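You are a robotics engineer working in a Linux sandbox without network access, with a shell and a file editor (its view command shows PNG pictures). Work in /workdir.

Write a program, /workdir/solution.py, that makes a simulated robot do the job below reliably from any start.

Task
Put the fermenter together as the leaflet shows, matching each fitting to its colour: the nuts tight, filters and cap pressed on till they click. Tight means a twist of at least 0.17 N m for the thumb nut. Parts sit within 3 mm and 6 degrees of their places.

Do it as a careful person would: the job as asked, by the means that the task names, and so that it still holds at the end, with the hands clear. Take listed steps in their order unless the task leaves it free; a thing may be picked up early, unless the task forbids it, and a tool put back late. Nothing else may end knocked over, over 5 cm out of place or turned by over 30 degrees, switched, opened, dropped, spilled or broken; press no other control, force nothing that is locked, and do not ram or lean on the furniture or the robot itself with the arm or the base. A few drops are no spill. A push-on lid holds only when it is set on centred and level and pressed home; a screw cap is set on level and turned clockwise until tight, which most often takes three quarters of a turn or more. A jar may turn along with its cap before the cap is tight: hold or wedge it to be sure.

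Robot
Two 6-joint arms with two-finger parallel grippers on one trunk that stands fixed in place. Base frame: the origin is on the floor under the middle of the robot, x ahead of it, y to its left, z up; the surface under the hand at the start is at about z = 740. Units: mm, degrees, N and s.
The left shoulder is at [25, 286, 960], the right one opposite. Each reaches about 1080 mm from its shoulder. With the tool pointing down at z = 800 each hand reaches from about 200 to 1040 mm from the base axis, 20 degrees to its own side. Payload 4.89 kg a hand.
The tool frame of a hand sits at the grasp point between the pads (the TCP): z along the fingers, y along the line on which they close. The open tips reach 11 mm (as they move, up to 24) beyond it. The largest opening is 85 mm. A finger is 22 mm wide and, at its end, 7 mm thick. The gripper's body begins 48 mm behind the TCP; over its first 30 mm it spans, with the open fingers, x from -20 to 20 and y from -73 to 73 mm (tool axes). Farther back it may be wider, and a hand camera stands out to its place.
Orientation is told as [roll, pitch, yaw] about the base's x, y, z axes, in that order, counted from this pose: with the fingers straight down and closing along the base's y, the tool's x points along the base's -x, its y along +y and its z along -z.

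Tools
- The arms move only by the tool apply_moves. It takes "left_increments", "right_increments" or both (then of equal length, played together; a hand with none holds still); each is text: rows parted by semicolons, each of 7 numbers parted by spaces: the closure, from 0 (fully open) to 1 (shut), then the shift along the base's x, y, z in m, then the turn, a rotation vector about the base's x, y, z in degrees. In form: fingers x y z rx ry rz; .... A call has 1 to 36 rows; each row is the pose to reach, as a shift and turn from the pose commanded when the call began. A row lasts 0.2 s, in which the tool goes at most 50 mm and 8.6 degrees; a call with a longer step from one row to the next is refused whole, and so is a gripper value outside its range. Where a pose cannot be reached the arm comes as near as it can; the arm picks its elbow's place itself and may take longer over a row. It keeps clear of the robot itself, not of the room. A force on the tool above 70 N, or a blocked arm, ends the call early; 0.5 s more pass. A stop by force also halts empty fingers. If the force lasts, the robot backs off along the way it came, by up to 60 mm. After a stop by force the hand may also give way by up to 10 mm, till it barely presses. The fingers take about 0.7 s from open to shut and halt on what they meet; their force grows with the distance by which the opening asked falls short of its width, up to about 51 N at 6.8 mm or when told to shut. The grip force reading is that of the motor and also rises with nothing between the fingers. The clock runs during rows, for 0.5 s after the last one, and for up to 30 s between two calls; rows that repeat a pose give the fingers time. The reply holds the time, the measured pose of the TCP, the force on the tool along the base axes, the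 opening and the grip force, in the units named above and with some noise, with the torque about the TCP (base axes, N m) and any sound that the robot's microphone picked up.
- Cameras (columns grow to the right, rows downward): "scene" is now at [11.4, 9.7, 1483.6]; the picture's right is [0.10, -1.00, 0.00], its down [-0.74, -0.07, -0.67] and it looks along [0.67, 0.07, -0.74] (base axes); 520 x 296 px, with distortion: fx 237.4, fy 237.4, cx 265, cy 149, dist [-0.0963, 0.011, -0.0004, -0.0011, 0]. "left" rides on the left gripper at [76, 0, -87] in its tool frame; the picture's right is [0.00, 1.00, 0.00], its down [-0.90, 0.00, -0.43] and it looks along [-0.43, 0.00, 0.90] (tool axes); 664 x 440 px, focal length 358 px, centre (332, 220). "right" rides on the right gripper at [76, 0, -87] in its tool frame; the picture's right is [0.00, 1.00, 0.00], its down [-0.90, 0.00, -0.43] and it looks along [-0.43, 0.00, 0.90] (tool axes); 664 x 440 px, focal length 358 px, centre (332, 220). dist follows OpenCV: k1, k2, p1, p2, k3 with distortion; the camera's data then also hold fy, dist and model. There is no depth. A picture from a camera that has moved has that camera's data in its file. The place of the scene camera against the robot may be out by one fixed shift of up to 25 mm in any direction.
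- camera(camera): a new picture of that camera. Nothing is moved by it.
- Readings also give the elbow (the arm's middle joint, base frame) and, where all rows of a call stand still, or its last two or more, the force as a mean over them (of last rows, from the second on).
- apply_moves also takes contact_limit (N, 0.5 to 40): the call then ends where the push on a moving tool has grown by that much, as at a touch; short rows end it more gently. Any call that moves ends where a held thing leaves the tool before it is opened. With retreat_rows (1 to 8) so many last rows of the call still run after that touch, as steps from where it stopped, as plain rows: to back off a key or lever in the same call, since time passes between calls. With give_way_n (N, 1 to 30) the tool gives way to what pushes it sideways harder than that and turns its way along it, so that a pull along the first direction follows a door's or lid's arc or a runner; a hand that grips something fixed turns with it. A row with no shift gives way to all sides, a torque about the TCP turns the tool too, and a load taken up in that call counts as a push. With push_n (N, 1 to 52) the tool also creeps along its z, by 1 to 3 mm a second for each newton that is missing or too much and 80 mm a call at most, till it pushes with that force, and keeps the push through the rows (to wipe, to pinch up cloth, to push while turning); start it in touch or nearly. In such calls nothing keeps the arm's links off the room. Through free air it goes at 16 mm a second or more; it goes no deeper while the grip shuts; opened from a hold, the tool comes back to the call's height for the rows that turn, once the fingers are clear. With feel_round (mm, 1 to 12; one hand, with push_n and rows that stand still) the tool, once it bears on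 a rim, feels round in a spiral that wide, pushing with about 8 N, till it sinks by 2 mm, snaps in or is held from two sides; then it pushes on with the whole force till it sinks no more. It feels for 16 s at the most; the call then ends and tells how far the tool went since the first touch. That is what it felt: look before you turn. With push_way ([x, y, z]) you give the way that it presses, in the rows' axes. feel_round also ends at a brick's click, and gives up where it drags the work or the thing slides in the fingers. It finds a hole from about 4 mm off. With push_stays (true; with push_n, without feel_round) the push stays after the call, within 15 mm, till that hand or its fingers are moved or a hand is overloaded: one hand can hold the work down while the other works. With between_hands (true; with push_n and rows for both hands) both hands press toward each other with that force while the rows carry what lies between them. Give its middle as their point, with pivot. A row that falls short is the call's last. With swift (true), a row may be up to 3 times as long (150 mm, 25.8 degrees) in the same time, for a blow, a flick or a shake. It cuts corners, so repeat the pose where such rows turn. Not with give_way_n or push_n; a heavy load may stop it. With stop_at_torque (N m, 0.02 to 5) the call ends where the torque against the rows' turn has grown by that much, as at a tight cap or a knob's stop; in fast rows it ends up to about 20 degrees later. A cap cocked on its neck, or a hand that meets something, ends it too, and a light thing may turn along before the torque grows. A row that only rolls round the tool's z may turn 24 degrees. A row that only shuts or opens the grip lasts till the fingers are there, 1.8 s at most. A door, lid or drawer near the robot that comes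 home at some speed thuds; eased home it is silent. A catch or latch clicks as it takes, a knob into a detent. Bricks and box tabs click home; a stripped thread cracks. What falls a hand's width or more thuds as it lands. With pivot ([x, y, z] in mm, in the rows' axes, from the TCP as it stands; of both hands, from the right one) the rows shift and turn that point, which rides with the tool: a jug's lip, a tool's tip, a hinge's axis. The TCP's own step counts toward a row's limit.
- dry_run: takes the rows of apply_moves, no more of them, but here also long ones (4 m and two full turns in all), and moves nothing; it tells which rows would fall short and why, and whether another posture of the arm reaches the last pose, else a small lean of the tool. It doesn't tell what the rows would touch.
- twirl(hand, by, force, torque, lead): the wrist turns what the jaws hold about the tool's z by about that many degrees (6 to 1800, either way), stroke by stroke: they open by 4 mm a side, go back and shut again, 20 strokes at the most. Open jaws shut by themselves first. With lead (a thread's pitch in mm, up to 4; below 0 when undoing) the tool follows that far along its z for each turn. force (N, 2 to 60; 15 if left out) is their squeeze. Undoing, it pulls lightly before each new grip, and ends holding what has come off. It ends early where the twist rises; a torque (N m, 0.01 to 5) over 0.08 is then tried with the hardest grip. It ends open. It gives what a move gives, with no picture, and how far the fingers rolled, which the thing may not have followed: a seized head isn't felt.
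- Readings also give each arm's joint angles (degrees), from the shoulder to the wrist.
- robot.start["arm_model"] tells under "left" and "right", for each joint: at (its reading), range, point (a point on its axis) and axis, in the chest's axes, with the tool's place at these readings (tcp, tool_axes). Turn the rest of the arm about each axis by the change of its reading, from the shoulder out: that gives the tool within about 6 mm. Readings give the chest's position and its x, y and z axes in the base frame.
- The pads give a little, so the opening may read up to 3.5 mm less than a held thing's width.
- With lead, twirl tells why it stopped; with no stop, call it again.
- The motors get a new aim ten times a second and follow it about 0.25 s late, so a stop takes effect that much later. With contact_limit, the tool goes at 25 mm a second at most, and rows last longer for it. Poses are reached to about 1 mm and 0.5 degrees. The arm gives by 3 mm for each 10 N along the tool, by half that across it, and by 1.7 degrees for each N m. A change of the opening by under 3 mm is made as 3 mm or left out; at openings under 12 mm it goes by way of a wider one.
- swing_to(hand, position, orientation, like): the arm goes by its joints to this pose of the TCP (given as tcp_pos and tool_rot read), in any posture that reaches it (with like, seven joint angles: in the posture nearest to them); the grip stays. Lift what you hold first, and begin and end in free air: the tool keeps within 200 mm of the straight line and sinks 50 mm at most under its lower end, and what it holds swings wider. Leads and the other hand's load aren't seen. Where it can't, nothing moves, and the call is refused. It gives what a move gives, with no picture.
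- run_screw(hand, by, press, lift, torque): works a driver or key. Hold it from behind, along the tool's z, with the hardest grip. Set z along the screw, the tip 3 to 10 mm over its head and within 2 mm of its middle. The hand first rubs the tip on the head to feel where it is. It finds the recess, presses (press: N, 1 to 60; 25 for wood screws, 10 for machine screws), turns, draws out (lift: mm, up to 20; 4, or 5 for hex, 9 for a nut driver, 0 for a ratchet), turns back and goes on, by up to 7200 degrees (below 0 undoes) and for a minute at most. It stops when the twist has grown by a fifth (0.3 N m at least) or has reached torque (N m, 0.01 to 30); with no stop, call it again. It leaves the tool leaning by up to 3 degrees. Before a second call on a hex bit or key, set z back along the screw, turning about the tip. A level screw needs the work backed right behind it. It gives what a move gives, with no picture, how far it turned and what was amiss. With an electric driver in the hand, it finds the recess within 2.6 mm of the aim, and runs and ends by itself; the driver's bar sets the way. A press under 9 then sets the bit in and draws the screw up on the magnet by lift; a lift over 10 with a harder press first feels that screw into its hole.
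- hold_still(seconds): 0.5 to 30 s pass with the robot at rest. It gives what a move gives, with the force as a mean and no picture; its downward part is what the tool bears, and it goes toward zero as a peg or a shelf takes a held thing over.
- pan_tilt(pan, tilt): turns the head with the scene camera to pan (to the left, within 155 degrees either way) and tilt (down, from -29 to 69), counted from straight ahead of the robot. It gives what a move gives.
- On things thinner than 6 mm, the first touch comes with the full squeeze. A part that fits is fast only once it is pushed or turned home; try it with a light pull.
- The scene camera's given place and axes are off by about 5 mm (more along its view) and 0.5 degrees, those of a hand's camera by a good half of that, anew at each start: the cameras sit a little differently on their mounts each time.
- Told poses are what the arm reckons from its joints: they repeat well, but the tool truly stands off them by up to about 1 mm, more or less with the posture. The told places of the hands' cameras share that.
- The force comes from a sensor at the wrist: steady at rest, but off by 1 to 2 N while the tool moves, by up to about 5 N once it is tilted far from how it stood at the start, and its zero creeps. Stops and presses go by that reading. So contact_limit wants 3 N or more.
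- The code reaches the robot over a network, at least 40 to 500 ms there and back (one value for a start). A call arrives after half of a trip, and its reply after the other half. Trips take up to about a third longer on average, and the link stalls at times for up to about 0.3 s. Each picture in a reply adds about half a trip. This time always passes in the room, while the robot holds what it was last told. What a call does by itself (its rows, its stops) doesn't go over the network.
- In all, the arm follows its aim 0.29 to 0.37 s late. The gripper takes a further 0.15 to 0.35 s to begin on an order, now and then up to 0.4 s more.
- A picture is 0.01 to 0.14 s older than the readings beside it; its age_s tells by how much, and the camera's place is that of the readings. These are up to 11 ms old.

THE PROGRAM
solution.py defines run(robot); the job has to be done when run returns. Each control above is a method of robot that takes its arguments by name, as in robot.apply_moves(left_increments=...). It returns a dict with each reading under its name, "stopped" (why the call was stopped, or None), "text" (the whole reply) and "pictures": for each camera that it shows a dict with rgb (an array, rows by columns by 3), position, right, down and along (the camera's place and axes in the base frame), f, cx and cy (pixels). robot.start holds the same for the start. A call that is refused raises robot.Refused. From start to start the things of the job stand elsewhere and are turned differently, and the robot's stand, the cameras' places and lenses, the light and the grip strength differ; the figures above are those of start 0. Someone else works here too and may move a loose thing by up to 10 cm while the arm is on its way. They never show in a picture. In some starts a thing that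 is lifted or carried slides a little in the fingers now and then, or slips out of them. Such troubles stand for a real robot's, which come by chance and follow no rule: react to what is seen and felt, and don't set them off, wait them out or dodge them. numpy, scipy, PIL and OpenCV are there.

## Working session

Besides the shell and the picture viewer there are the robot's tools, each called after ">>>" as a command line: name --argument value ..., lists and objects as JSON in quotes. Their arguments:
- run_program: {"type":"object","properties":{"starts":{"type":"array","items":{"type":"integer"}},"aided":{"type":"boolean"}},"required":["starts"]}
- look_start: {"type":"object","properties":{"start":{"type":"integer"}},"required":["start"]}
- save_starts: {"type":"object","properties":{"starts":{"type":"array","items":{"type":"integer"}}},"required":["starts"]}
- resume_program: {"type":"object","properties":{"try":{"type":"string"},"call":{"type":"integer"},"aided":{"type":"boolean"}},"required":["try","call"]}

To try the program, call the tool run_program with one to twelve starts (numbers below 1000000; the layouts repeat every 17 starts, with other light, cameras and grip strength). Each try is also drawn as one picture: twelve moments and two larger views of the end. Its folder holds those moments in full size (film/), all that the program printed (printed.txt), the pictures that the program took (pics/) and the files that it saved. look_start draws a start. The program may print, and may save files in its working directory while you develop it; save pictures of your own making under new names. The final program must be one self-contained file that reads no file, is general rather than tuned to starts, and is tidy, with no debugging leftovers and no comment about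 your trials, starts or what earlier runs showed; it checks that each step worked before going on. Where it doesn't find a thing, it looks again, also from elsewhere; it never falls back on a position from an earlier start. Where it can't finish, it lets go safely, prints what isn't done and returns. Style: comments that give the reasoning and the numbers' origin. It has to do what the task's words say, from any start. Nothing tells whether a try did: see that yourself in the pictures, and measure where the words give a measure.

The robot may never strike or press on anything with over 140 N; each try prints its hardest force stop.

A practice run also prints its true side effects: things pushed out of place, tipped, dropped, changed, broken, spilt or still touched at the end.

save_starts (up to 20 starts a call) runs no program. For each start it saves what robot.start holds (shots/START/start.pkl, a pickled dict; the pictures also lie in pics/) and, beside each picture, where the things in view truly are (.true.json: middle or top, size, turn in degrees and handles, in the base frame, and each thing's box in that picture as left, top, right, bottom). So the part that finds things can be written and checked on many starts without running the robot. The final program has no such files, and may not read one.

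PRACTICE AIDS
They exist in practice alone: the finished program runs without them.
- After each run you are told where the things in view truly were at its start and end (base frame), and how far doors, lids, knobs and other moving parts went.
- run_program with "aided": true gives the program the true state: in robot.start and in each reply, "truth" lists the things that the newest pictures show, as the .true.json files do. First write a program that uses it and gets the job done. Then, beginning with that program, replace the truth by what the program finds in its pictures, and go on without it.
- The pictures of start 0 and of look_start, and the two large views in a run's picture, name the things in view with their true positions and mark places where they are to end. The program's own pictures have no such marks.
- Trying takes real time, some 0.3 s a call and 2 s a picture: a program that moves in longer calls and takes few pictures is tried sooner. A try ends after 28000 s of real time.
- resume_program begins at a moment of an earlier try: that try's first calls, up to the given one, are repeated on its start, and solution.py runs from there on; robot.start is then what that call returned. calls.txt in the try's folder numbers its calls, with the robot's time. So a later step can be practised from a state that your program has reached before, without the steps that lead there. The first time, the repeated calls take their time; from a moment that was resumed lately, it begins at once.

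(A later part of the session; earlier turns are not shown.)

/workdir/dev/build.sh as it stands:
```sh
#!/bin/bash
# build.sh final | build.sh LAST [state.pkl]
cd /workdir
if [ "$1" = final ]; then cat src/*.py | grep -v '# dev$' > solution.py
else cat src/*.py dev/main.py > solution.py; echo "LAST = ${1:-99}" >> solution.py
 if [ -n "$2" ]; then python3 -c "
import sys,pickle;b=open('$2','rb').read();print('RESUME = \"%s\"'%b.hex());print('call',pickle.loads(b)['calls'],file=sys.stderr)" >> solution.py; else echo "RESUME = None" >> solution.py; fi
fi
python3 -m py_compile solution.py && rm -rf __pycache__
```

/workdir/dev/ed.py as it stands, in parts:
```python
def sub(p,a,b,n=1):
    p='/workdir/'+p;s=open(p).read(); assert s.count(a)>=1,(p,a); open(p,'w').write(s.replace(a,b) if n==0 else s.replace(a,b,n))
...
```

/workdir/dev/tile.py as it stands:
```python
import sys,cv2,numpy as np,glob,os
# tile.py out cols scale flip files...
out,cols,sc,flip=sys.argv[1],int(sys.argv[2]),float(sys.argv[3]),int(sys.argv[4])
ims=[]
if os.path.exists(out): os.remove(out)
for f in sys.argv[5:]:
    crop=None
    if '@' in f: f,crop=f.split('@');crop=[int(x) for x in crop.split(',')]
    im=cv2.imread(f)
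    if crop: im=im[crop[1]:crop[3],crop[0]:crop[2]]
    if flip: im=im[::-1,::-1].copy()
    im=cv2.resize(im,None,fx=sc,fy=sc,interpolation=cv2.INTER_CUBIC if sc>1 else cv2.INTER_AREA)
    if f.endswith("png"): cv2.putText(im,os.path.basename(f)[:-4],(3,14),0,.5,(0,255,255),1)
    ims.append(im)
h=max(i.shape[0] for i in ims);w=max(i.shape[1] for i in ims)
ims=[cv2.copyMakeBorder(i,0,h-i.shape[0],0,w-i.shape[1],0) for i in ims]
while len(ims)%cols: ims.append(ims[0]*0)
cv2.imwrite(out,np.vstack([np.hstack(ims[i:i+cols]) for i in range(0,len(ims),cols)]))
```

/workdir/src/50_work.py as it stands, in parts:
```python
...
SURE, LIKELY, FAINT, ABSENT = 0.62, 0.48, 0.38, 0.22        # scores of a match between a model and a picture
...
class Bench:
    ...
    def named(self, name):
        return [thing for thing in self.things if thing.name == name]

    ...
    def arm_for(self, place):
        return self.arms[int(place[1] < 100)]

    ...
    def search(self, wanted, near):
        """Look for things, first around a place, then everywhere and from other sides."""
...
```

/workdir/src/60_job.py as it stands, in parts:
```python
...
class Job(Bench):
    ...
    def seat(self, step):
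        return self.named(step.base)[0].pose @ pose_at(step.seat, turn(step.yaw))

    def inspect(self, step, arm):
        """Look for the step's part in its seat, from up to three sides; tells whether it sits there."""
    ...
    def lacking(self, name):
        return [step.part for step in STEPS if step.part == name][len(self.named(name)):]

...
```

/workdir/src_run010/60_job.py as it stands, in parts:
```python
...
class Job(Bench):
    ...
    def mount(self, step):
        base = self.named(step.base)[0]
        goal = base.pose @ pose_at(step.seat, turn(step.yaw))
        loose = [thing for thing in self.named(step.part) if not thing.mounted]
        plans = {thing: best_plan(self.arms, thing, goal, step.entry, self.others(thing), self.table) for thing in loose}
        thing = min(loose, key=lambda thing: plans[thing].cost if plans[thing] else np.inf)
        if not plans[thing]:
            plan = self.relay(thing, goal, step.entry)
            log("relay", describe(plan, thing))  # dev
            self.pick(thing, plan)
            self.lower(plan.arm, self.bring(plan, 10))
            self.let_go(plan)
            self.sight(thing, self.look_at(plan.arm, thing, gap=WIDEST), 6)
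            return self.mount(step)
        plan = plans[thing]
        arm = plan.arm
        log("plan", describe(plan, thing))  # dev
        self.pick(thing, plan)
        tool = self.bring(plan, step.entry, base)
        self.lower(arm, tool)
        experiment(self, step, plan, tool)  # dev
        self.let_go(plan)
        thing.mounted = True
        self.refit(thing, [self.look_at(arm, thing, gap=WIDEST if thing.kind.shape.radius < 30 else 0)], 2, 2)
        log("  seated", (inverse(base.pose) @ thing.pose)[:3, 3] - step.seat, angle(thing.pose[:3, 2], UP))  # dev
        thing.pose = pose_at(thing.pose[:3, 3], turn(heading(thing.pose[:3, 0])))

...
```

```bash
cd /workdir && cat src/55_wrench.py src/60_job.py dev/main.py
```

```text
# ------------------------------------------------------------------------------- turning nuts

PITCH = 1.0             # of the M6 rods
TIGHT = 0.25            # N m: the 0.17 asked for, and four times the reading's noise


def longest_swing(costs):
    """The ends of the longest unbroken run of yaws in which a stance can be had."""
    runs = [np.argmax(np.isinf(np.r_[np.roll(costs, -k), np.inf])) for k in range(len(YAWS))]
    return YAWS[np.argmax(runs)] + np.array([0, (max(runs) - 1) * YAWS[1]])


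class Wrench:
    """A hand that turns a nut on its rod, stroke by stroke.

    Unlike the robot's own twirl it can lean, to reach a far rod, and keeps the camera off things.
    """

    def __init__(self, bench, nut):
        def merit(stance):              # a unit of cost is worth 30 degrees of stroke
            return np.ptp(longest_swing(stance[2])) - 30 * stance[2].min()

        best = max(stances(bench.arms, grasps(nut.kind), nut, bench.others(nut), bench.table), key=merit, default=None)
        if best is None or np.ptp(longest_swing(best[2])) < 30:
            raise Setback("no hand has room to turn the nut")
        self.nut, self.arm, self.grasp = nut, best[0], best[1]
        self.end, self.start = longest_swing(best[2])           # clockwise, the yaw falls
        self.stroke = self.start - self.end
        log("  wrench", self.arm.side, self.stroke, angle(self.grasp.pose[:3, 2], -UP), self.grasp.opening, self.arm.slack(self._pose(self.start)))  # dev
        bench.travel(self.arm, shifted(self._pose(self.start), UP * APPROACH), self.grasp.opening)
        bench.follow(self.arm.shoot())
        if self.arm.feel(self._pose(self.start), 6):
            raise Setback("the fingers met something on their way down to the nut")

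    def _pose(self, yaw):
        return pose_at(self.nut.pose[:3, 3], turn(yaw)) @ self.grasp.pose

    @property
    def _yaw(self):
        middle = (self.start + self.end) / 2
        return middle + wrap(heading((self.arm.aim @ inverse(self.grasp.pose))[:3, 0]) - middle)

    def _arc(self, to, pitch=0.0):
        """Rows to this yaw: 24 degrees are allowed for a mere roll, 8.6 for a leaning hand."""
        pace = 22 if angle(self.grasp.pose[:3, 2], -UP) < 1 else 8
        yaws = np.linspace(self._yaw, to, 2 + int(abs(to - self._yaw) / pace))
        return [shifted(self._pose(yaw), UP * pitch * (yaw - yaws[0]) / 360) for yaw in yaws]

    def _turn(self, to, **options):
        before = self._yaw
        stop = self.arm.play(self._arc(to, PITCH)[1:], **options)
        self.nut.pose = shifted(self.nut.pose, UP * PITCH * (self._yaw - before) / 360)
        return stop

    def _twist(self):
        """The torque against a clockwise turn, about the rod."""
        lever = (self.arm.pose - self.nut.pose)[:3, 3] / 1000
        return (self.arm.torque + np.cross(lever, self.arm.force))[2]

    def _take(self, yaw, gap):
        """Take a new grip in this yaw; returns what the twist read with the fingers still free."""
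        self.arm.play([self.grasp.opening, *self._arc(yaw)])
        zero = self._twist()
        self.arm.grip(gap)
        if abs(self.arm.gap - self.grasp.width) > 3:
            self.release()
            raise Setback("the fingers missed the nut on its rod")
        return zero

    def release(self):
        self.arm.grip(self.grasp.opening)

    def spin(self, degrees):
        """Turn the nut that far clockwise, or until it binds."""
        while abs(degrees) > 1:
            first, stroke = self.start if degrees > 0 else self.end, np.clip(degrees, -self.stroke, self.stroke)
            self._take(first, self.grasp.width - 4)
            f0 = self.arm.force  # dev
            degrees = 0 if self._turn(first - stroke, stop_at_torque=0.2) else degrees - stroke
            log("    stroke", round(degrees), f0, self.arm.force, self._twist(), self.arm.gap)  # dev
        self.release()

    def tighten(self):
        """Turn until the nut is tight, by small steps once it bears; returns how far that was."""
        turned = 0
        while turned < 360 * THREAD / PITCH:
            zero, twists = self._take(self.start, 0), [0.0]
            while self._yaw > self.end + 1 and twists[-1] < TIGHT:
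                # The twist grows by 0.01 N m a degree, and a fast turn stops up to 20 degrees late.
                if len(twists) > 2 and max(twists[-2:]) < 0.06:
                    self._turn(self.end, stop_at_torque=0.1)
                else:
                    self._turn(max(self.end, self._yaw - 7))
                twists.append(self._twist() - zero)
            turned += self.start - self._yaw
            log("    twists", round(turned), zero, np.array(twists) * 100, self.arm.force)  # dev
            if twists[-1] >= TIGHT:
                self.release()          # the sensor's zero shifts as the hand turns: read it again
                log("    released", twists[-1] + zero - self._twist())  # dev
                if twists[-1] + zero - self._twist() > TIGHT - 0.03:
                    return turned
        self.release()
        raise Setback("a nut keeps turning without getting tight")


# ------------------------------------------------------------------------------------ the job

ATTEMPTS = 6
SEATED = 3.0, 6.0       # mm and degrees, from the task


class Job(Bench):
    """Takes the parts one by one to their seats."""

    def __init__(self, robot):
        super().__init__(robot)
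        self.seated = {}                # the part in each step's seat
        self.last_seen = np.mean(VIEWS, axis=0)     # where to begin looking for a part that is gone

    # -- carrying a part

    def sight(self, thing, shot, spread):
        """Make sure that a loose part still lies as it did: someone may have moved it."""
        before = thing.pose
        if self.refit(thing, [shot], spread) < FAINT or angle(before[:3, 2], thing.pose[:3, 2]) > 25:
            raise Setback(f"the {thing.name} no longer lay as it had been seen")

    def pick(self, plan):
        thing, arm, grasp = plan.thing, plan.arm, plan.grasp
        gap = grasp.opening if thing.kind.shape.radius > 30 else WIDEST
        self.sight(thing, self.look_at(arm, thing, (thing.pose @ grasp.pose)[:3, :3], gap), 4)
        self.travel(arm, shifted(thing.pose @ grasp.pose, UP * APPROACH), grasp.opening)
        self.sight(thing, arm.shoot(), 1.5)
        tool = thing.pose @ grasp.pose
        if arm.feel(tool, 6) and distance(arm.pose, tool) > 2.5:
            raise Setback(f"the fingers met something on their way down to the {thing.name}")
        arm.grip(0)
        log("  gripped", arm.gap, grasp.width, arm.force, arm.pose[:3, 3] - tool[:3, 3])  # dev
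        if not grasp.width - 3.5 < arm.gap < grasp.width + 2.5:     # the pads give by up to 3.5
            width = arm.gap
            arm.grip(grasp.opening)
            raise Setback(f"the fingers closed to {width:.0f} mm on the {thing.name}")
        arm.load, arm.hold = thing, inverse(grasp.pose)

    def measure_hold(self, plan, shot):
        """Fit the part between the fingers; there it may have slid, or swung about their line."""
        arm, thing = plan.arm, plan.thing
        about, expected = shot.tool @ pose_at(plan.grasp.point), shot.tool @ arm.hold
        pose, score = fit_warily(thing.kind.shape, expected, [shot], (1, 0.4, 1, 1, 1.5, 1), (5, 0.5, 5, 2, 8, 2), about)
        log("  hold", round(score, 2), (inverse(about) @ pose @ inverse(expected) @ about)[:3, 3], turn_between(expected, pose) @ about[:3, :3], arm.gap, arm.force)  # dev
        show(shot, [(thing.kind.shape, pose)], f"held {thing.name} {score:4.2f}")  # dev
        if score > FAINT:
            thing.pose, arm.hold = pose, inverse(shot.tool) @ pose

    def lower(self, plan):
        """Let the held part down until something bears it; tells whether that is its seat."""
        arm, tool = plan.arm, plan.goal @ inverse(plan.arm.hold)
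        if arm.feel(shifted(tool, UP * (plan.entry + 6)), 7):
            return False
        # A light touch first, then enough to slide down a chamfer, then a search for the hole.
        for limit, search in ((7, False), (12, False), (7, True), (7, True)):
            if search:
                stop = arm.play([arm.aim] * 3, push_n=6, feel_round=3, push_way=[0, 0, -1])
                log("  felt round", arm.pose[:3, 3] - tool[:3, 3], stop)  # dev
            # The arm lags, and gives 0.5 mm for each newton, so the aim lies well under the seat.
            arm.feel(shifted(arm.aim, UP * (tool[2, 3] - arm.aim[2, 3] - 20)), limit, pace=3)
            log("  lowered", limit, arm.pose[:3, 3] - tool[:3, 3], arm.force, arm.clicked)  # dev
            if arm.pose[2, 3] - tool[2, 3] < SEATED[0]:
                break
        return abs(arm.pose[2, 3] - tool[2, 3]) < SEATED[0]

    def set_down(self, plan, base=None):
        """Measure part and seat in one picture, so that the camera's errors cancel, and lower the part."""
        arm = plan.arm
        for _ in range(3):
            self.travel(arm, arm.within_reach(shifted(plan.goal @ inverse(arm.hold), UP * (plan.entry + 45))))
            shot = arm.shoot()
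            self.measure_hold(plan, shot)
            if base:
                before = base.pose
                if self.follow(shot) < ABSENT:
                    raise Setback("the fermenter no longer stood where it had been seen")
                if base is not self.anchor:
                    self.refit(base, [shot], 1.0)
                plan.goal = base.pose @ inverse(before) @ plan.goal
            if self.lower(plan):
                return
            arm.withdraw(max(5, (plan.goal - plan.thing.pose)[2, 3] + plan.entry + 6))
        raise Setback(f"the {plan.thing.name} did not go down into its place")

    def carry(self, plan, base=None):
        """Take a part to its goal or, failing that, back.  Afterwards it has to be found anew."""
        thing, arm = plan.thing, plan.arm
        try:
            self.pick(plan)
        finally:
            self.things.remove(thing)
            self.last_seen = thing.middle
        back = replace(plan, goal=thing.pose, entry=draw_out(thing) - 12)
        try:
            arm.withdraw(draw_out(thing))
            self.set_down(plan, base)
        except Setback:
            if arm.load:
                self.put_back(back)
            raise
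        finally:
            self.let_go(plan)

    def put_back(self, plan):
        arm = plan.arm
        log("put back")  # dev
        try:
            self.set_down(plan)
        except Setback:
            if arm.load:                # wherever it is now, it is not let go before something bears it
                arm.feel(shifted(arm.aim, UP * (self.table - arm.aim[2, 3])), 7)

    def let_go(self, plan):
        arm = plan.arm
        arm.load, self.last_seen = None, plan.thing.middle
        arm.move(plan.grasp.opening, arm.within_reach(shifted(arm.aim, UP * APPROACH)), pace=15)

    # -- bringing a part to its seat

    def seat(self, step):
        return self.named(step.base)[0].pose @ pose_at(step.seat, turn(step.yaw))

    def inspect(self, step, arm):
        """Look for the step's part in its seat, from up to three sides; tells whether it sits there."""
        thing, askew = Thing(step.part, self.seat(step)), None
        self.things.append(thing)
        for yaw in (0, 70, -70):
            shot = self.look_at(arm, thing, tool_axes(arm.bearing(thing.middle) + yaw, -5))
            self.follow(shot)
            thing.pose = self.seat(step)
            shape, covers = thing.kind.head, self.covers(thing)
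            spin = float(thing.kind.repeat > 0)
            pose, score = fit_warily(shape, thing.pose, [shot], (1, 1, 0.8, 0, 0, spin), (3, 3, 4, 5, 5, 4 * spin), None, covers)
            offset = np.linalg.norm(apply(pose, shape.middle) - thing.middle)
            log("  inspect", thing.name, round(score, 2), apply(pose, shape.middle) - thing.middle, turn_between(thing.pose, pose))  # dev
            show(shot, [(shape, pose, covers)], f"seated {thing.name} {score:4.2f}")  # dev
            if score > FAINT and offset < SEATED[0] and angle(pose[:3, 2], UP) < SEATED[1]:
                thing.pose = pose_at(apply(pose, shape.middle) - shape.middle, turn(heading(pose[:3, 0])))
                thing.mounted, self.seated[step] = True, thing
                return True
            askew = pose if score > LIKELY else askew
        if askew is None:
            self.things.remove(thing)
        else:
            thing.pose = askew          # it is taken again from there
        return False

    def relay(self, thing, goal, entry):
        """A plan that lays a part down where one grasp can take it on to its goal."""
        others = self.others(thing)
        for spot in self.free_spots(thing):
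            options = []
            for rest in thing.kind.rests.values():
                for yaw in range(0, 360, 45) if rest[2, 2] < 0.9 else (0,) * int(rest[2, 3] == 0):
                    halfway = Thing(thing.name, pose_at((*spot, self.table), turn(yaw)) @ rest)
                    second = best_plan(self.arms, halfway, goal, entry, others, self.table)
                    first = second and best_plan(self.arms, thing, halfway.pose, 10, others, self.table, keyed=False)
                    if first:
                        options.append(replace(first, cost=first.cost + second.cost))
            if options:
                return min(options, key=lambda plan: plan.cost)
        raise Setback(f"no grasp takes the {thing.name} to its place")

    def lacking(self, name):
        return [step.part for step in STEPS if step.part == name][len(self.named(name)):]

    def mount(self, step):
        base, seat = self.named(step.base)[0], self.seat(step)
        # A part that left the hand over its seat may have dropped right into it.
        if self.lacking(step.part) and np.hypot(*(self.last_seen[:2] - seat[:2, 3])) < 15:
            if self.inspect(step, self.arm_for(seat[:3, 3])):
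                return
        for _ in range(3):
            self.search(self.lacking(step.part), self.last_seen)
            loose = [thing for thing in self.named(step.part) if not thing.mounted]
            if not loose:
                raise Setback(f"the {step.part} is nowhere to be seen")
            plans = [best_plan(self.arms, thing, self.seat(step), step.entry, self.others(thing), self.table)
                     for thing in loose]
            plan = min(filter(None, plans), key=lambda plan: plan.cost, default=None)
            if plan:
                log("plan", describe(plan))  # dev
                self.carry(plan, base)
                if not self.inspect(step, plan.arm):
                    break
                return
            plan = self.relay(loose[0], self.seat(step), step.entry)
            log("relay", describe(plan))  # dev
            self.carry(plan)
        raise Setback(f"the {step.part} does not sit in its place")

    # -- making it fast

    def press(self, thing):
        """Press on its top until it clicks: between the pads it would slide at about 25 N."""
        if any(arm.clicked for arm in self.arms):
            return
        arm, grasp, costs = min(stances(self.arms, presses(thing.kind), thing, self.others(thing), self.table),
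                                key=lambda stance: stance[2].min(), default=(None,) * 3)
        if not arm:
            raise Setback(f"no hand has room to press on the {thing.name}")
        stance = YAW_POSES[np.argmin(costs)] @ grasp.pose
        self.travel(arm, shifted(stance, thing.pose[:3, 3] + UP * APPROACH), 0)
        self.follow(arm.shoot())
        tool = shifted(stance, thing.pose[:3, 3])
        if not arm.feel(shifted(tool, -UP * 12), 5, pace=3) or distance(arm.pose, tool) > 5:
            raise Setback(f"the fingers did not find the top of the {thing.name}")
        log("  touched", arm.side, angle(tool[:3, 2], -UP), arm.pose[:3, 3] - tool[:3, 3], arm.clicked)  # dev
        for push in (20, 30, 40, 52):   # push fits take up to 45 N
            if not arm.clicked:
                stop = arm.play([arm.aim] * 8, push_n=push, push_way=[0, 0, -1])
                log("  pressed", push, arm.pose[:3, 3] - tool[:3, 3], arm.force, arm.gap, arm.clicked, stop)  # dev
        arm.withdraw(APPROACH)
        if not arm.clicked:
            raise Setback(f"the {thing.name} did not click")

    def nut_height(self, step, shot):
        """How far over the plate a nut is; it can only have moved along its rod."""
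        self.follow(shot)
        nut, seat = self.seated[step], self.seat(step)
        pose, score = fit(nut.kind.shape, shifted(seat, UP * (nut.pose - seat)[2, 3]), [shot], (0.2, 0.2, 3, 0, 0, 0))
        log("  nut height", pose[2, 3] - seat[2, 3] + THREAD, pose[2, 3] - self.table, score)  # dev
        show(shot, [(nut.kind.shape, pose)], f"screwed nut {score:4.2f}")  # dev
        if not score > FAINT:
            self.things.remove(self.seated.pop(step))
            raise Setback("the nut no longer shows on its rod")
        nut.pose = pose
        return pose[2, 3] - seat[2, 3] + THREAD

    def run_down(self, step):
        """Screw a nut down to just over the plate: tightened alone, it would lever the plate up."""
        wrench = Wrench(self, self.seated[step])
        for _ in range(5):
            height = self.nut_height(step, wrench.arm.shoot())
            if height < 1.0:
                return wrench.arm.withdraw(APPROACH)
            wrench.spin(360 * (min(height, THREAD) - 0.4) / PITCH)
        wrench.spin(-360 * (max(0, THREAD - height) + 2) / PITCH)
        self.seated.pop(step).mounted = False
        raise Setback("the nut did not run down its thread, and is set on again")

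    def tighten_nuts(self):
        """Crosswise, and round again until none of them has come loose by the others."""
        for _ in range(4):
            turned = []
            for step in NUTS:
                wrench = Wrench(self, self.seated[step])
                turned.append(wrench.tighten())
                wrench.arm.withdraw(APPROACH)
            if max(turned) < 45:        # so much can go by the give of pads and wrist
                break

    # -- the whole

    def do(self, step):
        if step not in self.seated:
            self.mount(step)
        if step.finish == "click":
            self.press(self.seated[step])
        if step.finish == "screw":
            self.run_down(step)

    def persist(self, action, *arguments):
        """Try again after a setback, with a fresh look at the fermenter."""
        for attempt in range(ATTEMPTS):
            try:
                if attempt and self.outline is not None:
                    self.find_fermenter()
                return action(*arguments)
            except Setback as setback:
                if attempt == ATTEMPTS - 1:
                    raise
                print(f"Trying again: {setback}.")

    def complete(self, step):
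        for arm in self.arms:
            arm.clicked = False
        self.persist(self.do, step)
        if step is NUTS[-1]:
            self.persist(self.tighten_nuts)

    def clear_hands(self):
        for arm in self.arms:
            try:
                self.travel(arm, arm.home)
            except Setback as setback:
                print(f"The {arm.side} hand stays where it is: {setback}.")


def run(robot):
    job, to_do = Job(robot), list(STEPS)
    try:
        job.persist(job.survey)
        while to_do:
            job.complete(to_do[0])
            to_do.pop(0)
        print("The fermenter is put together.")
    except Setback as setback:
        print(f"Giving up: {setback}.  Not done: {', '.join(step.part for step in to_do)}.")
    job.clear_hands()


# ---- dev only
import sys, time, pickle, json, traceback
np.set_printoptions(precision=1, suppress=True, linewidth=200)
LOG = open('log.txt', 'w', buffering=1); RAW = open('raw.txt', 'w', buffering=1)
STATE = dict(calls=0, t=0, n=0, t0=time.time())
def log(*a):
    LOG.write(f"[{STATE['calls']} {STATE['t']:.0f}s] " + ' '.join(f'{x:.2f}' if isinstance(x, float) else str(x) for x in a) + '\n')
_print = print
def print(*a):
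    log('PRINT', *a); _print(*a)
def describe(plan):
    thing = plan.thing
    f = lambda t: f"yaw {heading(-t[:3,0]):.0f} lean {np.sign(-t[2,0]) * angle(t[:3,2], -UP):.0f} slack {plan.arm.slack(t):.0f}"
    return f"{thing.name} {thing.middle} {plan.arm.side} cost {plan.cost:.1f} open {plan.grasp.opening} | {f(thing.pose @ plan.grasp.pose)} | {f(plan.goal @ plan.grasp.pose)} {plan.goal[:3,3]}"
def show(shot, items, text):
    im = np.clip(shot.image, 0, 255).astype(np.uint8)[:, :, ::-1]; px = []; cols = []
    for it in items:
        v = Outline(it[0], it[1], shot, it[2] if len(it) > 2 else ())
        if not len(v.points): continue
        v.match(it[1], 2.0); m = v.misses(it[1])
        px.append(v.pixels(it[1])); cols += [(0, 255, 0) if abs(a) < 0.7 and w > 0 else (0, 0, 255) if w > 0 else (255, 0, 255) for a, w in zip(m, v.weights)]
    if not px: return
    px = np.vstack(px)
    lo = np.maximum(px.min(0) - 20, 0).astype(int); hi = np.minimum(px.max(0) + 20, shot.size).astype(int); sc = 380 / max(hi - lo)
    im = cv2.resize(im[lo[1]:hi[1], lo[0]:hi[0]], None, fx=sc, fy=sc, interpolation=cv2.INTER_CUBIC)
    for p, c in zip(px, cols): cv2.circle(im, tuple(int(v) for v in np.rint((p - lo + .5) * sc - .5)), 1, c, -1)
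    im = im[::-1, ::-1].copy(); cv2.putText(im, f"{STATE['calls']} {text}", (2, 12), 0, .45, (0, 255, 255), 1)
    STATE['n'] += 1; name = f"o{STATE['calls']:04d}_{STATE['n']:03d}_{text[:-5].replace(' ', '_')}"
    cv2.imwrite(name + '.jpg', im)
    FITS.append((name, text, STATE.get('pic'), shot.camera, shot.tool, shot.gap, items[0][1])); pickle.dump(FITS, open('fits.pkl', 'wb'))
FITS = []
class Spy:
    def __init__(self, robot): self.robot = robot; self.start = robot.start
    def __getattr__(self, name):
        def call(**k):
            STATE['calls'] += 1
            RAW.write(f"\n#{STATE['calls']} {name} " + str({a: (f"{b.count(';') + 1} rows ..{b.split(';')[-1]}" if 'incr' in a else b) for a, b in k.items()}) + '\n')
            r = getattr(self.robot, name)(**k)
            STATE['t'] = r.get('time_s', STATE['t'])
            side = k.get('hand') or ('left' if 'left_increments' in k else 'right'); other = 'left' if side == 'right' else 'right'
            RAW.write(' | '.join(l.replace(side + '_', '') for l in r['text'].split('\n') if not l.startswith((other, 'chest', 'head', side + '_elbow', side + ' joints allow'))) + f" STOP={r['stopped']} " + str([x for x in r if x not in self.start and 'mean' not in x and 'allow' not in x]) + '\n')
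            if name == 'camera': STATE['pic'] = f"p{STATE['calls']:04d}.png"; cv2.imwrite(STATE['pic'], np.asarray(r['pictures'][k['camera']]['rgb'])[:, :, ::-1]); STATE['f'] = r['pictures'][k['camera']]['f']
            if r.get('heard') or r['stopped'] and 'as was asked' not in r['stopped']: log('    !!', r.get('heard'), r['stopped'])
            if r.get('truth'): STATE['truth'] = r['truth']
            return r
        return call
def dump(job, k):
    pickle.dump(dict(k=k, calls=STATE['calls'], table=job.table, outline=job.outline, things=[(t.name, t.pose, t.mounted) for t in job.things], seated={STEPS.index(a): job.things.index(b) for a, b in job.seated.items()},
                     arms=[(a.told_mount, a.mount, a.aim, a.asked_gap) for a in job.arms], start={a: b for a, b in job.arms[0].robot.start.items() if a != 'pictures'}), open(f'state{k:02d}.pkl', 'wb'))
def restore(robot):
    d = pickle.loads(bytes.fromhex(RESUME)); robot.start = {**d['start'], **robot.start}; job = Job(robot); STATE['calls'] = d['calls']
    job.table, job.outline = d['table'], d['outline']
    for n, p, m in d['things']: job.things.append(Thing(n, p)); job.things[-1].mounted = m
    job.seated = {STEPS[a]: job.things[b] for a, b in d['seated'].items()}
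    for a, v in zip(job.arms, d['arms']): a.told_mount, a.mount, a.aim, a.asked_gap = v; a.play([a.aim])
    return job, d['k']
def run(robot):
    robot = Spy(robot); robot.Refused = robot.robot.Refused
    try:
        if RESUME: job, first = restore(robot)
        else: job, first = Job(robot), 0; job.persist(job.survey)
        for k in range(first, min(LAST, len(STEPS))):
            dump(job, k); log('=== step', k, STEPS[k].part, 'real', round(time.time() - STATE['t0']))
            job.complete(STEPS[k])
        dump(job, min(LAST, len(STEPS)))
        if LAST > 18:
            plate = job.anchor; arm = job.arm_for(plate.middle); t = Thing('nut', shifted(plate.pose, UP * 20))
            for yaw in (-35, 35): job.look_at(arm, replace_radius(t), tool_axes(arm.bearing(t.middle) + yaw, 40), WIDEST)
        job.clear_hands(); print('END')
    except Exception:
        log(traceback.format_exc()); _print('FAILED', traceback.format_exc()[-300:])
def replace_radius(t): t.kind = KINDS['gasket']; return t
```

```bash
cd /workdir/dev && cat ed.py && python3 - <<'EOF'
from ed import *
sub('src/60_job.py', "askew = pose if score > LIKELY else askew", "askew = pose if score > SURE and pose[2, 3] > thing.pose[2, 3] else askew")
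sub('src/60_job.py', """        base, seat = self.named(step.base)[0], self.seat(step)
        # A part that left the hand over its seat may have dropped right into it.
        if self.lacking(step.part) and np.hypot(*(self.last_seen[:2] - seat[:2, 3])) < 15:
            if self.inspect(step, self.arm_for(seat[:3, 3])):
                return
        for _ in range(3):
            self.search(self.lacking(step.part), self.last_seen)
            loose = [thing for thing in self.named(step.part) if not thing.mounted]
            if not loose:
                raise""", """        base = self.named(step.base)[0]
        for _ in range(3):
            self.search(self.lacking(step.part), self.last_seen)
            loose = [thing for thing in self.named(step.part) if not thing.mounted]
            if not loose:               # it may have dropped right into its seat
                if self.inspect(step, self.arm_for(base.middle)):
                    return
                raise""")
EOF
cd .. && dev/build.sh && nproc
```

```text
def sub(p,a,b,n=1):
    p='/workdir/'+p;s=open(p).read(); assert s.count(a)>=1,(p,a); open(p,'w').write(s.replace(a,b) if n==0 else s.replace(a,b,n))
def between(p,a,b,new):
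    p='/workdir/'+p;s=open(p).read();i=s.index(a);j=s.index(b,i) if b else len(s);open(p,'w').write(s[:i]+new+s[j:])
2
```

>>> run_program --starts '[109,106]' --aided true

```text
start 109: the program ran to its end; ended at 1987 s after 626 calls; force stops 1, the hardest at 98 N; side effects: none; picture: runs/012_start109/film.png
truly, at the start (base frame, mm): fermenter stand middle [831.0, -63.0, 809.0], turned 77.0 degrees; glass vessel middle [879.0, 165.0, 788.0], turned -77.0 degrees; baffle cage middle [1007.0, 362.0, 783.0], turned 110.0 degrees; stirrer middle [681.0, 184.0, 755.0], turned -159.0 degrees; gasket middle [706.0, 195.0, 743.0], turned -81.0 degrees; head plate middle [738.0, 387.0, 754.0], turned -8.0 degrees; exhaust cooler middle [817.0, -211.0, 869.0], turned -97.0 degrees; acidity probe middle [812.0, -255.0, 828.0], turned -97.0 degrees; sampling pipe middle [807.0, -299.0, 830.0], turned -97.0 degrees; temperature probe middle [802.0, -343.0, 827.0], turned -97.0 degrees; oxygen probe middle [797.0, -386.0, 828.0], turned -97.0 degrees; air pipe middle [792.0, -430.0, 820.0], turned -97.0 degrees; stirrer motor middle [635.0, -366.0, 781.0], turned -93.0 degrees; thumb nut middle [608.0, -192.0, 747.0], turned -80.0 degrees; thumb nut middle [483.0, -368.0, 747.0], turned 173.0 degrees; thumb nut middle [680.0, 26.0, 747.0], turned -168.0 degrees
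truly, at the end (base frame, mm): fermenter stand middle [831.0, -63.0, 809.0], turned 77.0 degrees; glass vessel middle [832.0, -62.0, 807.0], turned -42.0 degrees; baffle cage middle [833.0, -63.0, 807.0], turned -43.0 degrees; stirrer middle [833.0, -62.0, 837.0], turned 167.0 degrees; gasket middle [706.0, 195.0, 743.0], turned -81.0 degrees; head plate middle [738.0, 387.0, 754.0], turned -8.0 degrees; exhaust cooler middle [817.0, -211.0, 869.0], turned -97.0 degrees; acidity probe middle [812.0, -255.0, 828.0], turned -97.0 degrees; thumb nut middle [608.0, -192.0, 747.0], turned -80.0 degrees; thumb nut middle [680.0, 26.0, 747.0], turned -168.0 degrees; thumb nut middle [558.0, -149.0, 747.0], turned 41.0 degrees; air filter middle [683.0, -38.0, 749.0], turned -120.0 degrees; exhaust filter middle [695.0, -390.0, 749.0], turned 95.0 degrees; pipe cap middle [651.0, -236.0, 747.0], turned -78.0 degrees; stirrer holder middle [680.0, -130.0, 753.0], turned -104.0 degrees; leaflet middle [1079.0, -54.0, 870.0], turned -109.0 degrees
Trying again: the vessel no longer lay as it had been seen.
Trying again: the stirrer does not sit in its place.
Trying again: the stirrer is nowhere to be seen.
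Trying again: the stirrer is nowhere to be seen.
A view is left out: the right hand did not arrive (out of reach).
A view is left out: the left hand did not arrive (stopped in row 13 (left hand): the force on the tool passed its limit at 98 N (the readings are from after the stop); the commanded pose is now the measured one).
Trying again: the stirrer is nowhere to be seen.
Trying again: the stirrer is nowhere to be seen.
FAILED ution.py", line 1672, in persist
    return action(*arguments)
  File "solution.py", line 1660, in do
    self.mount(step)
    ~~~~~~~~~~^^^^^^
  File "solution.py", line 1580, in mount
    raise Setback(f"the {step.part} is nowhere to be seen")
<run_path>.Setback: the stirrer is nowhere to be seen

start 106: the program ran to its end; ended at 1664 s after 554 calls; force stops 0; side effects: none; picture: runs/012_start106/film.png
truly, at the start (base frame, mm): fermenter stand middle [745.0, 257.0, 812.0], turned -76.0 degrees; glass vessel middle [808.0, 452.0, 791.0], turned -74.0 degrees; baffle cage middle [746.0, 582.0, 786.0], turned -109.0 degrees; stirrer middle [607.0, 88.0, 758.0], turned 112.0 degrees; gasket middle [584.0, 401.0, 746.0], turned -79.0 degrees; head plate middle [542.0, 563.0, 757.0], turned -95.0 degrees; exhaust cooler middle [866.0, 63.0, 872.0], turned -89.0 degrees; acidity probe middle [867.0, 19.0, 831.0], turned -89.0 degrees; sampling pipe middle [868.0, -25.0, 833.0], turned -89.0 degrees; temperature probe middle [868.0, -69.0, 830.0], turned -89.0 degrees; oxygen probe middle [869.0, -113.0, 831.0], turned -89.0 degrees; air pipe middle [870.0, -157.0, 823.0], turned -89.0 degrees; stirrer motor middle [771.0, -184.0, 784.0], turned -62.0 degrees; thumb nut middle [624.0, 251.0, 750.0], turned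 -178.0 degrees; thumb nut middle [718.0, -211.0, 750.0], turned 136.0 degrees; thumb nut middle [554.0, 261.0, 750.0], turned 44.0 degrees
truly, at the end (base frame, mm): fermenter stand middle [745.0, 257.0, 812.0], turned -76.0 degrees; glass vessel middle [745.0, 256.0, 810.0], turned -79.0 degrees; baffle cage middle [746.0, 256.0, 810.0], turned -76.0 degrees; stirrer middle [745.0, 256.0, 840.0], turned 75.0 degrees; gasket middle [584.0, 401.0, 746.0], turned -79.0 degrees; head plate middle [542.0, 563.0, 757.0], turned -95.0 degrees; exhaust cooler middle [866.0, 63.0, 872.0], turned -89.0 degrees; acidity probe middle [867.0, 19.0, 831.0], turned -89.0 degrees; sampling pipe middle [868.0, -25.0, 833.0], turned -89.0 degrees; temperature probe middle [868.0, -69.0, 830.0], turned -89.0 degrees; oxygen probe middle [869.0, -113.0, 831.0], turned -89.0 degrees; air pipe middle [870.0, -157.0, 823.0], turned -89.0 degrees; stirrer motor middle [771.0, -184.0, 784.0], turned -62.0 degrees; thumb nut middle [624.0, 251.0, 750.0], turned -178.0 degrees; thumb nut middle [718.0, -211.0, 750.0], turned 136.0 degrees; thumb nut middle [554.0, 261.0, 750.0], turned 44.0 degrees
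Trying again: the stirrer does not sit in its place.
Trying again: the stirrer is nowhere to be seen.
Trying again: the stirrer is nowhere to be seen.
Trying again: the stirrer is nowhere to be seen.
Trying again: the stirrer is nowhere to be seen.
FAILED ution.py", line 1672, in persist
    return action(*arguments)
  File "solution.py", line 1660, in do
    self.mount(step)
    ~~~~~~~~~~^^^^^^
  File "solution.py", line 1580, in mount
    raise Setback(f"the {step.part} is nowhere to be seen")
<run_path>.Setback: the stirrer is nowhere to be seen
```

```bash
cd /workdir; for r in 109 106; do sed -n '/=== step 0/,$p' runs/012_start$r/log.txt | cut -c1-220 | head -62; echo; done
```

```text
[29 95s] === step 0 vessel real 91
[29 95s] plan vessel [878.1 166.2 789. ] left cost 1.2 open 19.2 | yaw -10 lean 0 slack 45 | yaw -104 lean 0 slack 45 [832.6 -63.5 756.6]
[32 109s]   refit vessel 0.67 [ 0.5  0.4 -0.2] [0. 0. 0.]
[34 112s]   refit vessel -0.00 [-0.  -0.2  0.1] [0. 0. 0.]
[34 112s] PRINT Trying again: the vessel no longer lay as it had been seen.
[37 124s]   refit stand 0.87 [-0.3 -0.  -0.2] [ 0.  0. -0.]
[40 135s] sighted vessel 0.67 [823.4 117.  788.3]
[40 135s] plan vessel [823.4 117.  788.3] right cost 0.8 open 19.2 | yaw -40 lean 0 slack 27 | yaw -4 lean 0 slack 79 [832.3 -63.5 756.5]
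[43 146s]   refit vessel 0.68 [ 1.6 -2.2 -0.3] [0. 0. 0.]
[45 149s]   refit vessel 0.66 [ 0.   0.3 -0.2] [0. 0. 0.]
[47 154s]   gripped 7.60 8.20 [-0.3 -0.1  0.3] [ 0.4 -0.3  0.3]
[50 160s]     warily 0.64 0.63
[50 160s]   hold 0.64 [ 0.2 -0.3  0.7] [ 1.8 -0.1 -0.2] 7.60 [-0.3 -0.3 -3.3]
[50 160s]   refit stand 0.44 [ 0.3 -0.1 -0.1] [ 0.  0. -0.]
[53 174s]   lowered 7 [ 0.7 -0.1  0.1] [-0.2 -0.5 -1.6] False
[56 181s]   refit stand 0.69 [-0.3  0.1 -0.3] [0.  0.  0.1]
[56 181s]     warily 0.70 0.67
[56 181s]   inspect vessel 0.70 [ 0.8 -0.1  0. ] [0. 0. 0.]
[56 181s] === step 1 cage real 145
[56 181s] relay cage [1005.6  362.7  783.8] left cost 3.5 open 16 | yaw 70 lean 0 slack 7 | yaw -40 lean 0 slack 61 [ 560.  -280.   738.7]
[59 196s]   refit cage 0.75 [ 1.3 -0.6 -0.2] [ 0.   0.  -1.5]
[61 199s]   refit cage 0.75 [ 0.2  0.5 -0.3] [ 0.   0.  -0.3]
[63 204s]   gripped 4.80 5 [-1.   0.4  0.1] [-0.3 -0.1 -0.1]
[66 212s]     warily 0.76 0.77
[66 212s]   hold 0.76 [ 0.5 -0.1  0.5] [-0.3 -0.   0.5] 4.80 [-1.   0.3 -1.6]
[68 218s]   lowered 7 [ 0.5 -0.1 -1. ] [-1.1  0.4 -0.3] False
[72 231s] sighted cage 0.73 [ 560.3 -281.5  783.9]
[72 231s] plan cage [ 560.3 -281.5  783.9] right cost 2.3 open 22 | yaw 28 lean 0 slack 398 | yaw -14 lean 0 slack 60 [833.1 -63.6 761.5]
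[74 238s]   refit cage 0.76 [-0.4 -0.3 -0.1] [0.  0.  3.4]
[76 242s]   refit cage 0.73 [-0.4  0.1 -0.5] [ 0.   0.  -0.3]
[78 246s]   gripped 15.60 15 [-0.2 -0.4  0.1] [-0.1 -0.2 -0.2]
[81 253s]     warily 0.78 0.77
[81 253s]   hold 0.78 [-0.2  0.2  0.1] [ 0.1 -0.3 -0.4] 15.60 [ 0.1 -0.5 -1.9]
[81 253s]   refit stand 0.68 [-0.1  0.  -0.1] [ 0.   0.  -0.1]
[81 253s]   refit vessel 0.64 [0.1 0.  0.4] [0. 0. 0.]
[83 264s]   lowered 7 [ 0.7 -0.  -0.1] [ 0.2 -0.5  0.4] False
[86 271s]   refit stand 0.66 [ 0.2 -0.1  0. ] [0.  0.  0.1]
[86 271s]     warily 0.76 0.77
[86 271s]   inspect cage 0.76 [ 0.8 -0.2  0.4] [0.  0.  0.2]
[86 271s] === step 2 stirrer real 222
[86 271s] relay stirrer [681.9 183.  756.4] right cost 8.3 open 15 | yaw 111 lean -0 slack 38 | yaw 45 lean 0 slack 374 [ 522.5 -317.5  756.3]
[88 280s]   refit stirrer 0.72 [-0.   0.5  0.5] [-0.3 -0.1 -0. ]
[88 280s]     ends [75. 29.]
[90 284s]   refit stirrer 0.74 [-0.2 -0.5  0.2] [-0.2 -0.1  0.1]
[90 284s]     ends [69. 16.]
[92 288s]   gripped 8.00 8 [ 0.1 -0.7  0.3] [0.5 0.1 0.1]
[95 296s]     warily 0.74 0.74
[95 296s]   hold 0.74 [-0.1  0.   0.1] [ 0.1  0.2 -0. ] 8.00 [ 0.3 -0.4 -1.2]
[97 301s]   lowered 7 [ 0.1  0.2 -0.9] [-0.1 -0.7 -1.1] False
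[103 318s] sighted stirrer 0.61 [ 559.4 -278.9  756.3]
[106 328s]   refit stirrer 0.70 [ 0.8 -0.8  0.3] [-0.2  0.2 -0.2]
[106 328s]     ends [77. 24.]
[106 328s] plan stirrer [ 560.4 -279.9  756.4] right cost 5.3 open 19 | yaw 45 lean -45 slack 183 | yaw 17 lean 45 slack 221 [834.1 -63.8 784.2]
[108 333s]   refit stirrer 0.69 [ 0.2  0.2 -0.7] [ 0.6 -0.6  0.3]
[108 333s]     ends [71. 14.]
[110 337s]   refit stirrer 0.71 [-0.3 -0.2 -0.4] [ 0.3 -0.3 -0.1]
[110 337s]     ends [62. 21.]
[112 342s]   gripped 8.00 8 [ 0.3  0.4 -0.4] [0.2 0.2 0.2]
[115 350s]     warily 0.67 0.67
[115 350s]   hold 0.67 [0.1 0.  0.5] [ 0.1 -0.   0.1] 8.00 [ 2.4 -0.3 -1.3]
[115 350s]   refit stand 0.72 [-0.6  0.1  0.3] [ 0.   0.  -0.1]
[115 350s]   refit cage 0.76 [-0.  -0.1 -0.4] [ 0.   0.  -0.5]

[29 88s] === step 0 vessel real 91
[29 88s] plan vessel [808.4 450.8 790.5] left cost 0.3 open 19.2 | yaw 10 lean 0 slack 151 | yaw 4 lean 0 slack 183 [744.7 256.4 758.4]
[32 102s]   refit vessel 0.71 [ 0.3  0.5 -0. ] [0. 0. 0.]
[34 104s]   refit vessel 0.68 [-0.1  0.2 -0.1] [0. 0. 0.]
[36 109s]   gripped 7.20 8.20 [-0.3  0.4  0.2] [-0.4  0.2  0.2]
[39 114s]     warily 0.68 0.63
[39 114s]   hold 0.68 [-0.6 -0.1  0.7] [ 2.1 -0.6  0.5] 7.50 [-0.1  0.  -3.2]
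[39 114s]   refit stand 0.48 [ 0.4  0.2 -0. ] [0. 0. 0.]
[42 128s]   lowered 7 [ 0.4 -0.3  0.3] [ 0.5 -0.3 -1.6] False
[45 134s]   refit stand 0.70 [-0.1  0.2  0.1] [0.  0.  0.1]
[45 134s]     warily 0.70 0.71
[45 134s]   inspect vessel 0.70 [ 0.3 -0.8  0.6] [0. 0. 0.]
[45 134s] === step 1 cage real 123
[45 134s] plan cage [746.1 581.  785.8] left cost 2.3 open 22 | yaw -19 lean 0 slack 211 | yaw 14 lean 0 slack 207 [745.3 256.  764.5]
[47 139s]   refit cage 0.79 [-0.3  0.6  0. ] [0.  0.  0.4]
[49 142s]   refit cage 0.76 [ 0.3  0.3 -0.2] [0. 0. 0.]
[51 146s]   gripped 16.00 15 [-0.3 -0.2  0.6] [-0.4 -0.3 -0. ]
[54 152s]     warily 0.77 0.77
[54 152s]   hold 0.77 [-0.4  0.  -0.2] [ 0.2 -0.3  0.1] 16.00 [ 0.3 -0.  -1.3]
[54 152s]   refit stand 0.57 [-0.1  0.3 -0. ] [0. 0. 0.]
[54 152s]   refit vessel 0.64 [-0.  -0.   0.1] [0. 0. 0.]
[56 163s]   lowered 7 [ 0.7 -0.1 -0.1] [0.1 0.2 0.5] False
[59 169s]   refit stand 0.72 [ 0.1 -0.3 -0. ] [0. 0. 0.]
[59 169s]     warily 0.71 0.72
[59 169s]   inspect cage 0.71 [-0.2 -0.2  0.2] [ 0.   0.  -0.4]
[59 169s] === step 2 stirrer real 149
[59 169s] plan stirrer [606.9  88.  758.1] left cost 5.7 open 19 | yaw 22 lean -45 slack 107 | yaw -16 lean 45 slack 376 [745.  255.8 786.7]
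[61 174s]   refit stirrer 0.74 [-0.3 -0.  -0.2] [ 0.1 -0.4  0.1]
[61 174s]     ends [66. 14.]
[63 178s]   refit stirrer 0.71 [ 0.3  0.6 -0. ] [ 0.1 -0.3 -0.1]
[63 178s]     ends [63. 19.]
[65 182s]   gripped 8.10 8 [-1.5 -0.3 -0.2] [-0.5 -0.1  0.2]
[68 191s]     warily 0.66 0.69
[68 191s]   hold 0.66 [ 0.2  0.  -0.5] [0.4 0.1 0.3] 8.10 [ 1.   0.1 -1.1]
[68 191s]   refit stand 0.24 [-0.4  0.   0.1] [0. 0. 0.]
[68 191s]   refit cage 0.73 [-0.2  0.1 -0.4] [0.  0.  0.7]
[70 197s]   lowered 7 [-0.3  0.2  0.3] [2. 0. 1.] False
[73 204s]   refit stand 0.65 [-0.2 -0.1 -0.1] [0. 0. 0.]
[73 204s]     warily 0.25 0.34
[73 204s]   inspect stirrer 0.34 [-4.9 -4.2 -1. ] [-1.1 -3.9  0. ]
[75 209s]   refit stand 0.63 [0.2 0.7 0.1] [ 0.  0. -0.]
[75 209s]     warily 0.26 0.30
[75 209s]   inspect stirrer 0.26 [0.3 0.3 0.1] [0. 0. 0.]
[77 215s]   refit stand 0.62 [-0.6 -0.5  0.1] [0.  0.  0.1]
[77 215s]     warily 0.34 0.32
[77 215s]   inspect stirrer 0.34 [ 0.6 -0.4  0.1] [0. 0. 0.]
[77 215s] PRINT Trying again: the stirrer does not sit in its place.
[79 221s]   refit stand 0.57 [ 0.3 -0.2 -0. ] [ 0.  0. -0.]
[98 284s] sighted stirrer 0.50 [1054.   550.1  758.1]
[100 289s]   refit stirrer 0.26 [ -1.  -13.3  -0.6] [ 0.1 -0.5  1.3]
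[150 446s] sighted stirrer 0.41 [450.4 293.5 758.2]
[152 452s]   refit stirrer 0.08 [-3.9 -0.3 -0.1] [-0.1  0.   9. ]
[155 461s] sighted stirrer 0.39 [1090.6 -446.4  758.3]
[157 467s]   refit stirrer 0.23 [  2.5 -11.7   0.1] [-0.  -0.1  2. ]
[159 472s] sighted stirrer 0.38 [ 466.4 -589.3  757.9]
[161 477s]   refit stirrer 0.05 [-16.9  -3.3   0. ] [ -0.1  -0.  -17.3]
[164 485s]   refit stand 0.62 [ 0.   0.1 -0.2] [ 0.   0.  -0.1]
[164 485s]     warily 0.23 0.33
[164 485s]   inspect stirrer 0.33 [-3.8 -6.7 -1.5] [-6.5 -2.3 -0. ]
[166 489s]   refit stand 0.63 [0.5 0.5 0.1] [ 0.  0. -0.]
[166 489s]     warily 0.26 0.24
[166 489s]   inspect stirrer 0.26 [0.3 0.7 0.2] [0. 0. 0.]
```

```bash
cd /workdir && ls runs/012_start106 | grep -i -E "stirrer" | head -20; grep -n -E "inspect stirrer|!!|left out" runs/012_start109/log.txt | cut -c1-250; python3 dev/tile.py v/a.png 4 1 0 $(ls runs/012_start106/o*seated_stirrer.jpg | head -3) $(ls runs/012_start109/o*seated_stirrer.jpg | head -3) runs/012_start106/o0068*stand.jpg runs/012_start106/o0068*held*.jpg
```

```text
o0025_001_stirrer.jpg
o0061_018_stirrer.jpg
o0063_019_stirrer.jpg
o0068_020_held_stirrer.jpg
o0073_024_seated_stirrer.jpg
o0075_026_seated_stirrer.jpg
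o0077_028_seated_stirrer.jpg
o0100_030_stirrer.jpg
o0152_031_stirrer.jpg
o0157_032_stirrer.jpg
o0161_033_stirrer.jpg
o0164_035_seated_stirrer.jpg
o0166_037_seated_stirrer.jpg
o0168_039_seated_stirrer.jpg
o0179_041_stirrer.jpg
o0190_042_stirrer.jpg
o0195_043_stirrer.jpg
o0199_044_stirrer.jpg
o0204_045_stirrer.jpg
o0213_046_stirrer.jpg
117:[120 364s]   inspect stirrer 0.31 [-1.1  0.1 -0.2] [0. 0. 0.]
120:[122 369s]   inspect stirrer 0.27 [0.6 0.6 0.1] [0. 0. 0.]
123:[124 376s]   inspect stirrer 0.29 [0.5 0.1 0.1] [0. 0. 0.]
142:[218 684s]   inspect stirrer 0.34 [0.2 0.2 0.2] [0. 0. 0.]
145:[220 689s]   inspect stirrer 0.30 [1.2 0.5 0.2] [0. 0. 0.]
148:[222 696s]   inspect stirrer 0.35 [ 1.4  2.3 -2.3] [-6.4 -6.6 -0. ]
169:[319 1003s]   inspect stirrer 0.33 [0.4 0.3 0.2] [0. 0. 0.]
172:[321 1008s]   inspect stirrer 0.40 [2.  1.1 2. ] [ 1.6 -2.2  0. ]
175:[323 1015s]   inspect stirrer 0.32 [ 1.9  4.9 -3.5] [-4.6 -2.2 -0. ]
181:[347 1098s] PRINT A view is left out: the right hand did not arrive (out of reach).
183:[355 1123s]     !! None stopped in row 13 (left hand): the force on the tool passed its limit at 98 N (the readings are from after the stop); the commanded pose is now the measured one
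184:[355 1123s] PRINT A view is left out: the left hand did not arrive (stopped in row 13 (left hand): the force on the tool passed its limit at 98 N (the readings are from after the stop); the commanded pose is now the measured one).
199:[419 1326s]   inspect stirrer 0.35 [0.6 0.4 0.3] [0. 0. 0.]
202:[421 1331s]   inspect stirrer 0.36 [3.  0.4 0.2] [-0.1 -3.7  0. ]
205:[423 1338s]   inspect stirrer 0.23 [-1.1  1.4 -0.4] [0. 0. 0.]
230:[525 1665s]   inspect stirrer 0.33 [-0.3  0.  -0. ] [0. 0. 0.]
233:[527 1670s]   inspect stirrer 0.32 [2.7 0.2 0.4] [ 0.3 -4.   0. ]
236:[529 1677s]   inspect stirrer 0.28 [ 1.2  1.  -0. ] [0. 0. 0.]
254:[622 1975s]   inspect stirrer 0.37 [0.4 0.3 0.2] [0. 0. 0.]
257:[624 1980s]   inspect stirrer 0.29 [ 1.7  0.5 -0. ] [0. 0. 0.]
260:[626 1986s]   inspect stirrer 0.27 [ 0.7  0.5 -0. ] [0. 0. 0.]
```

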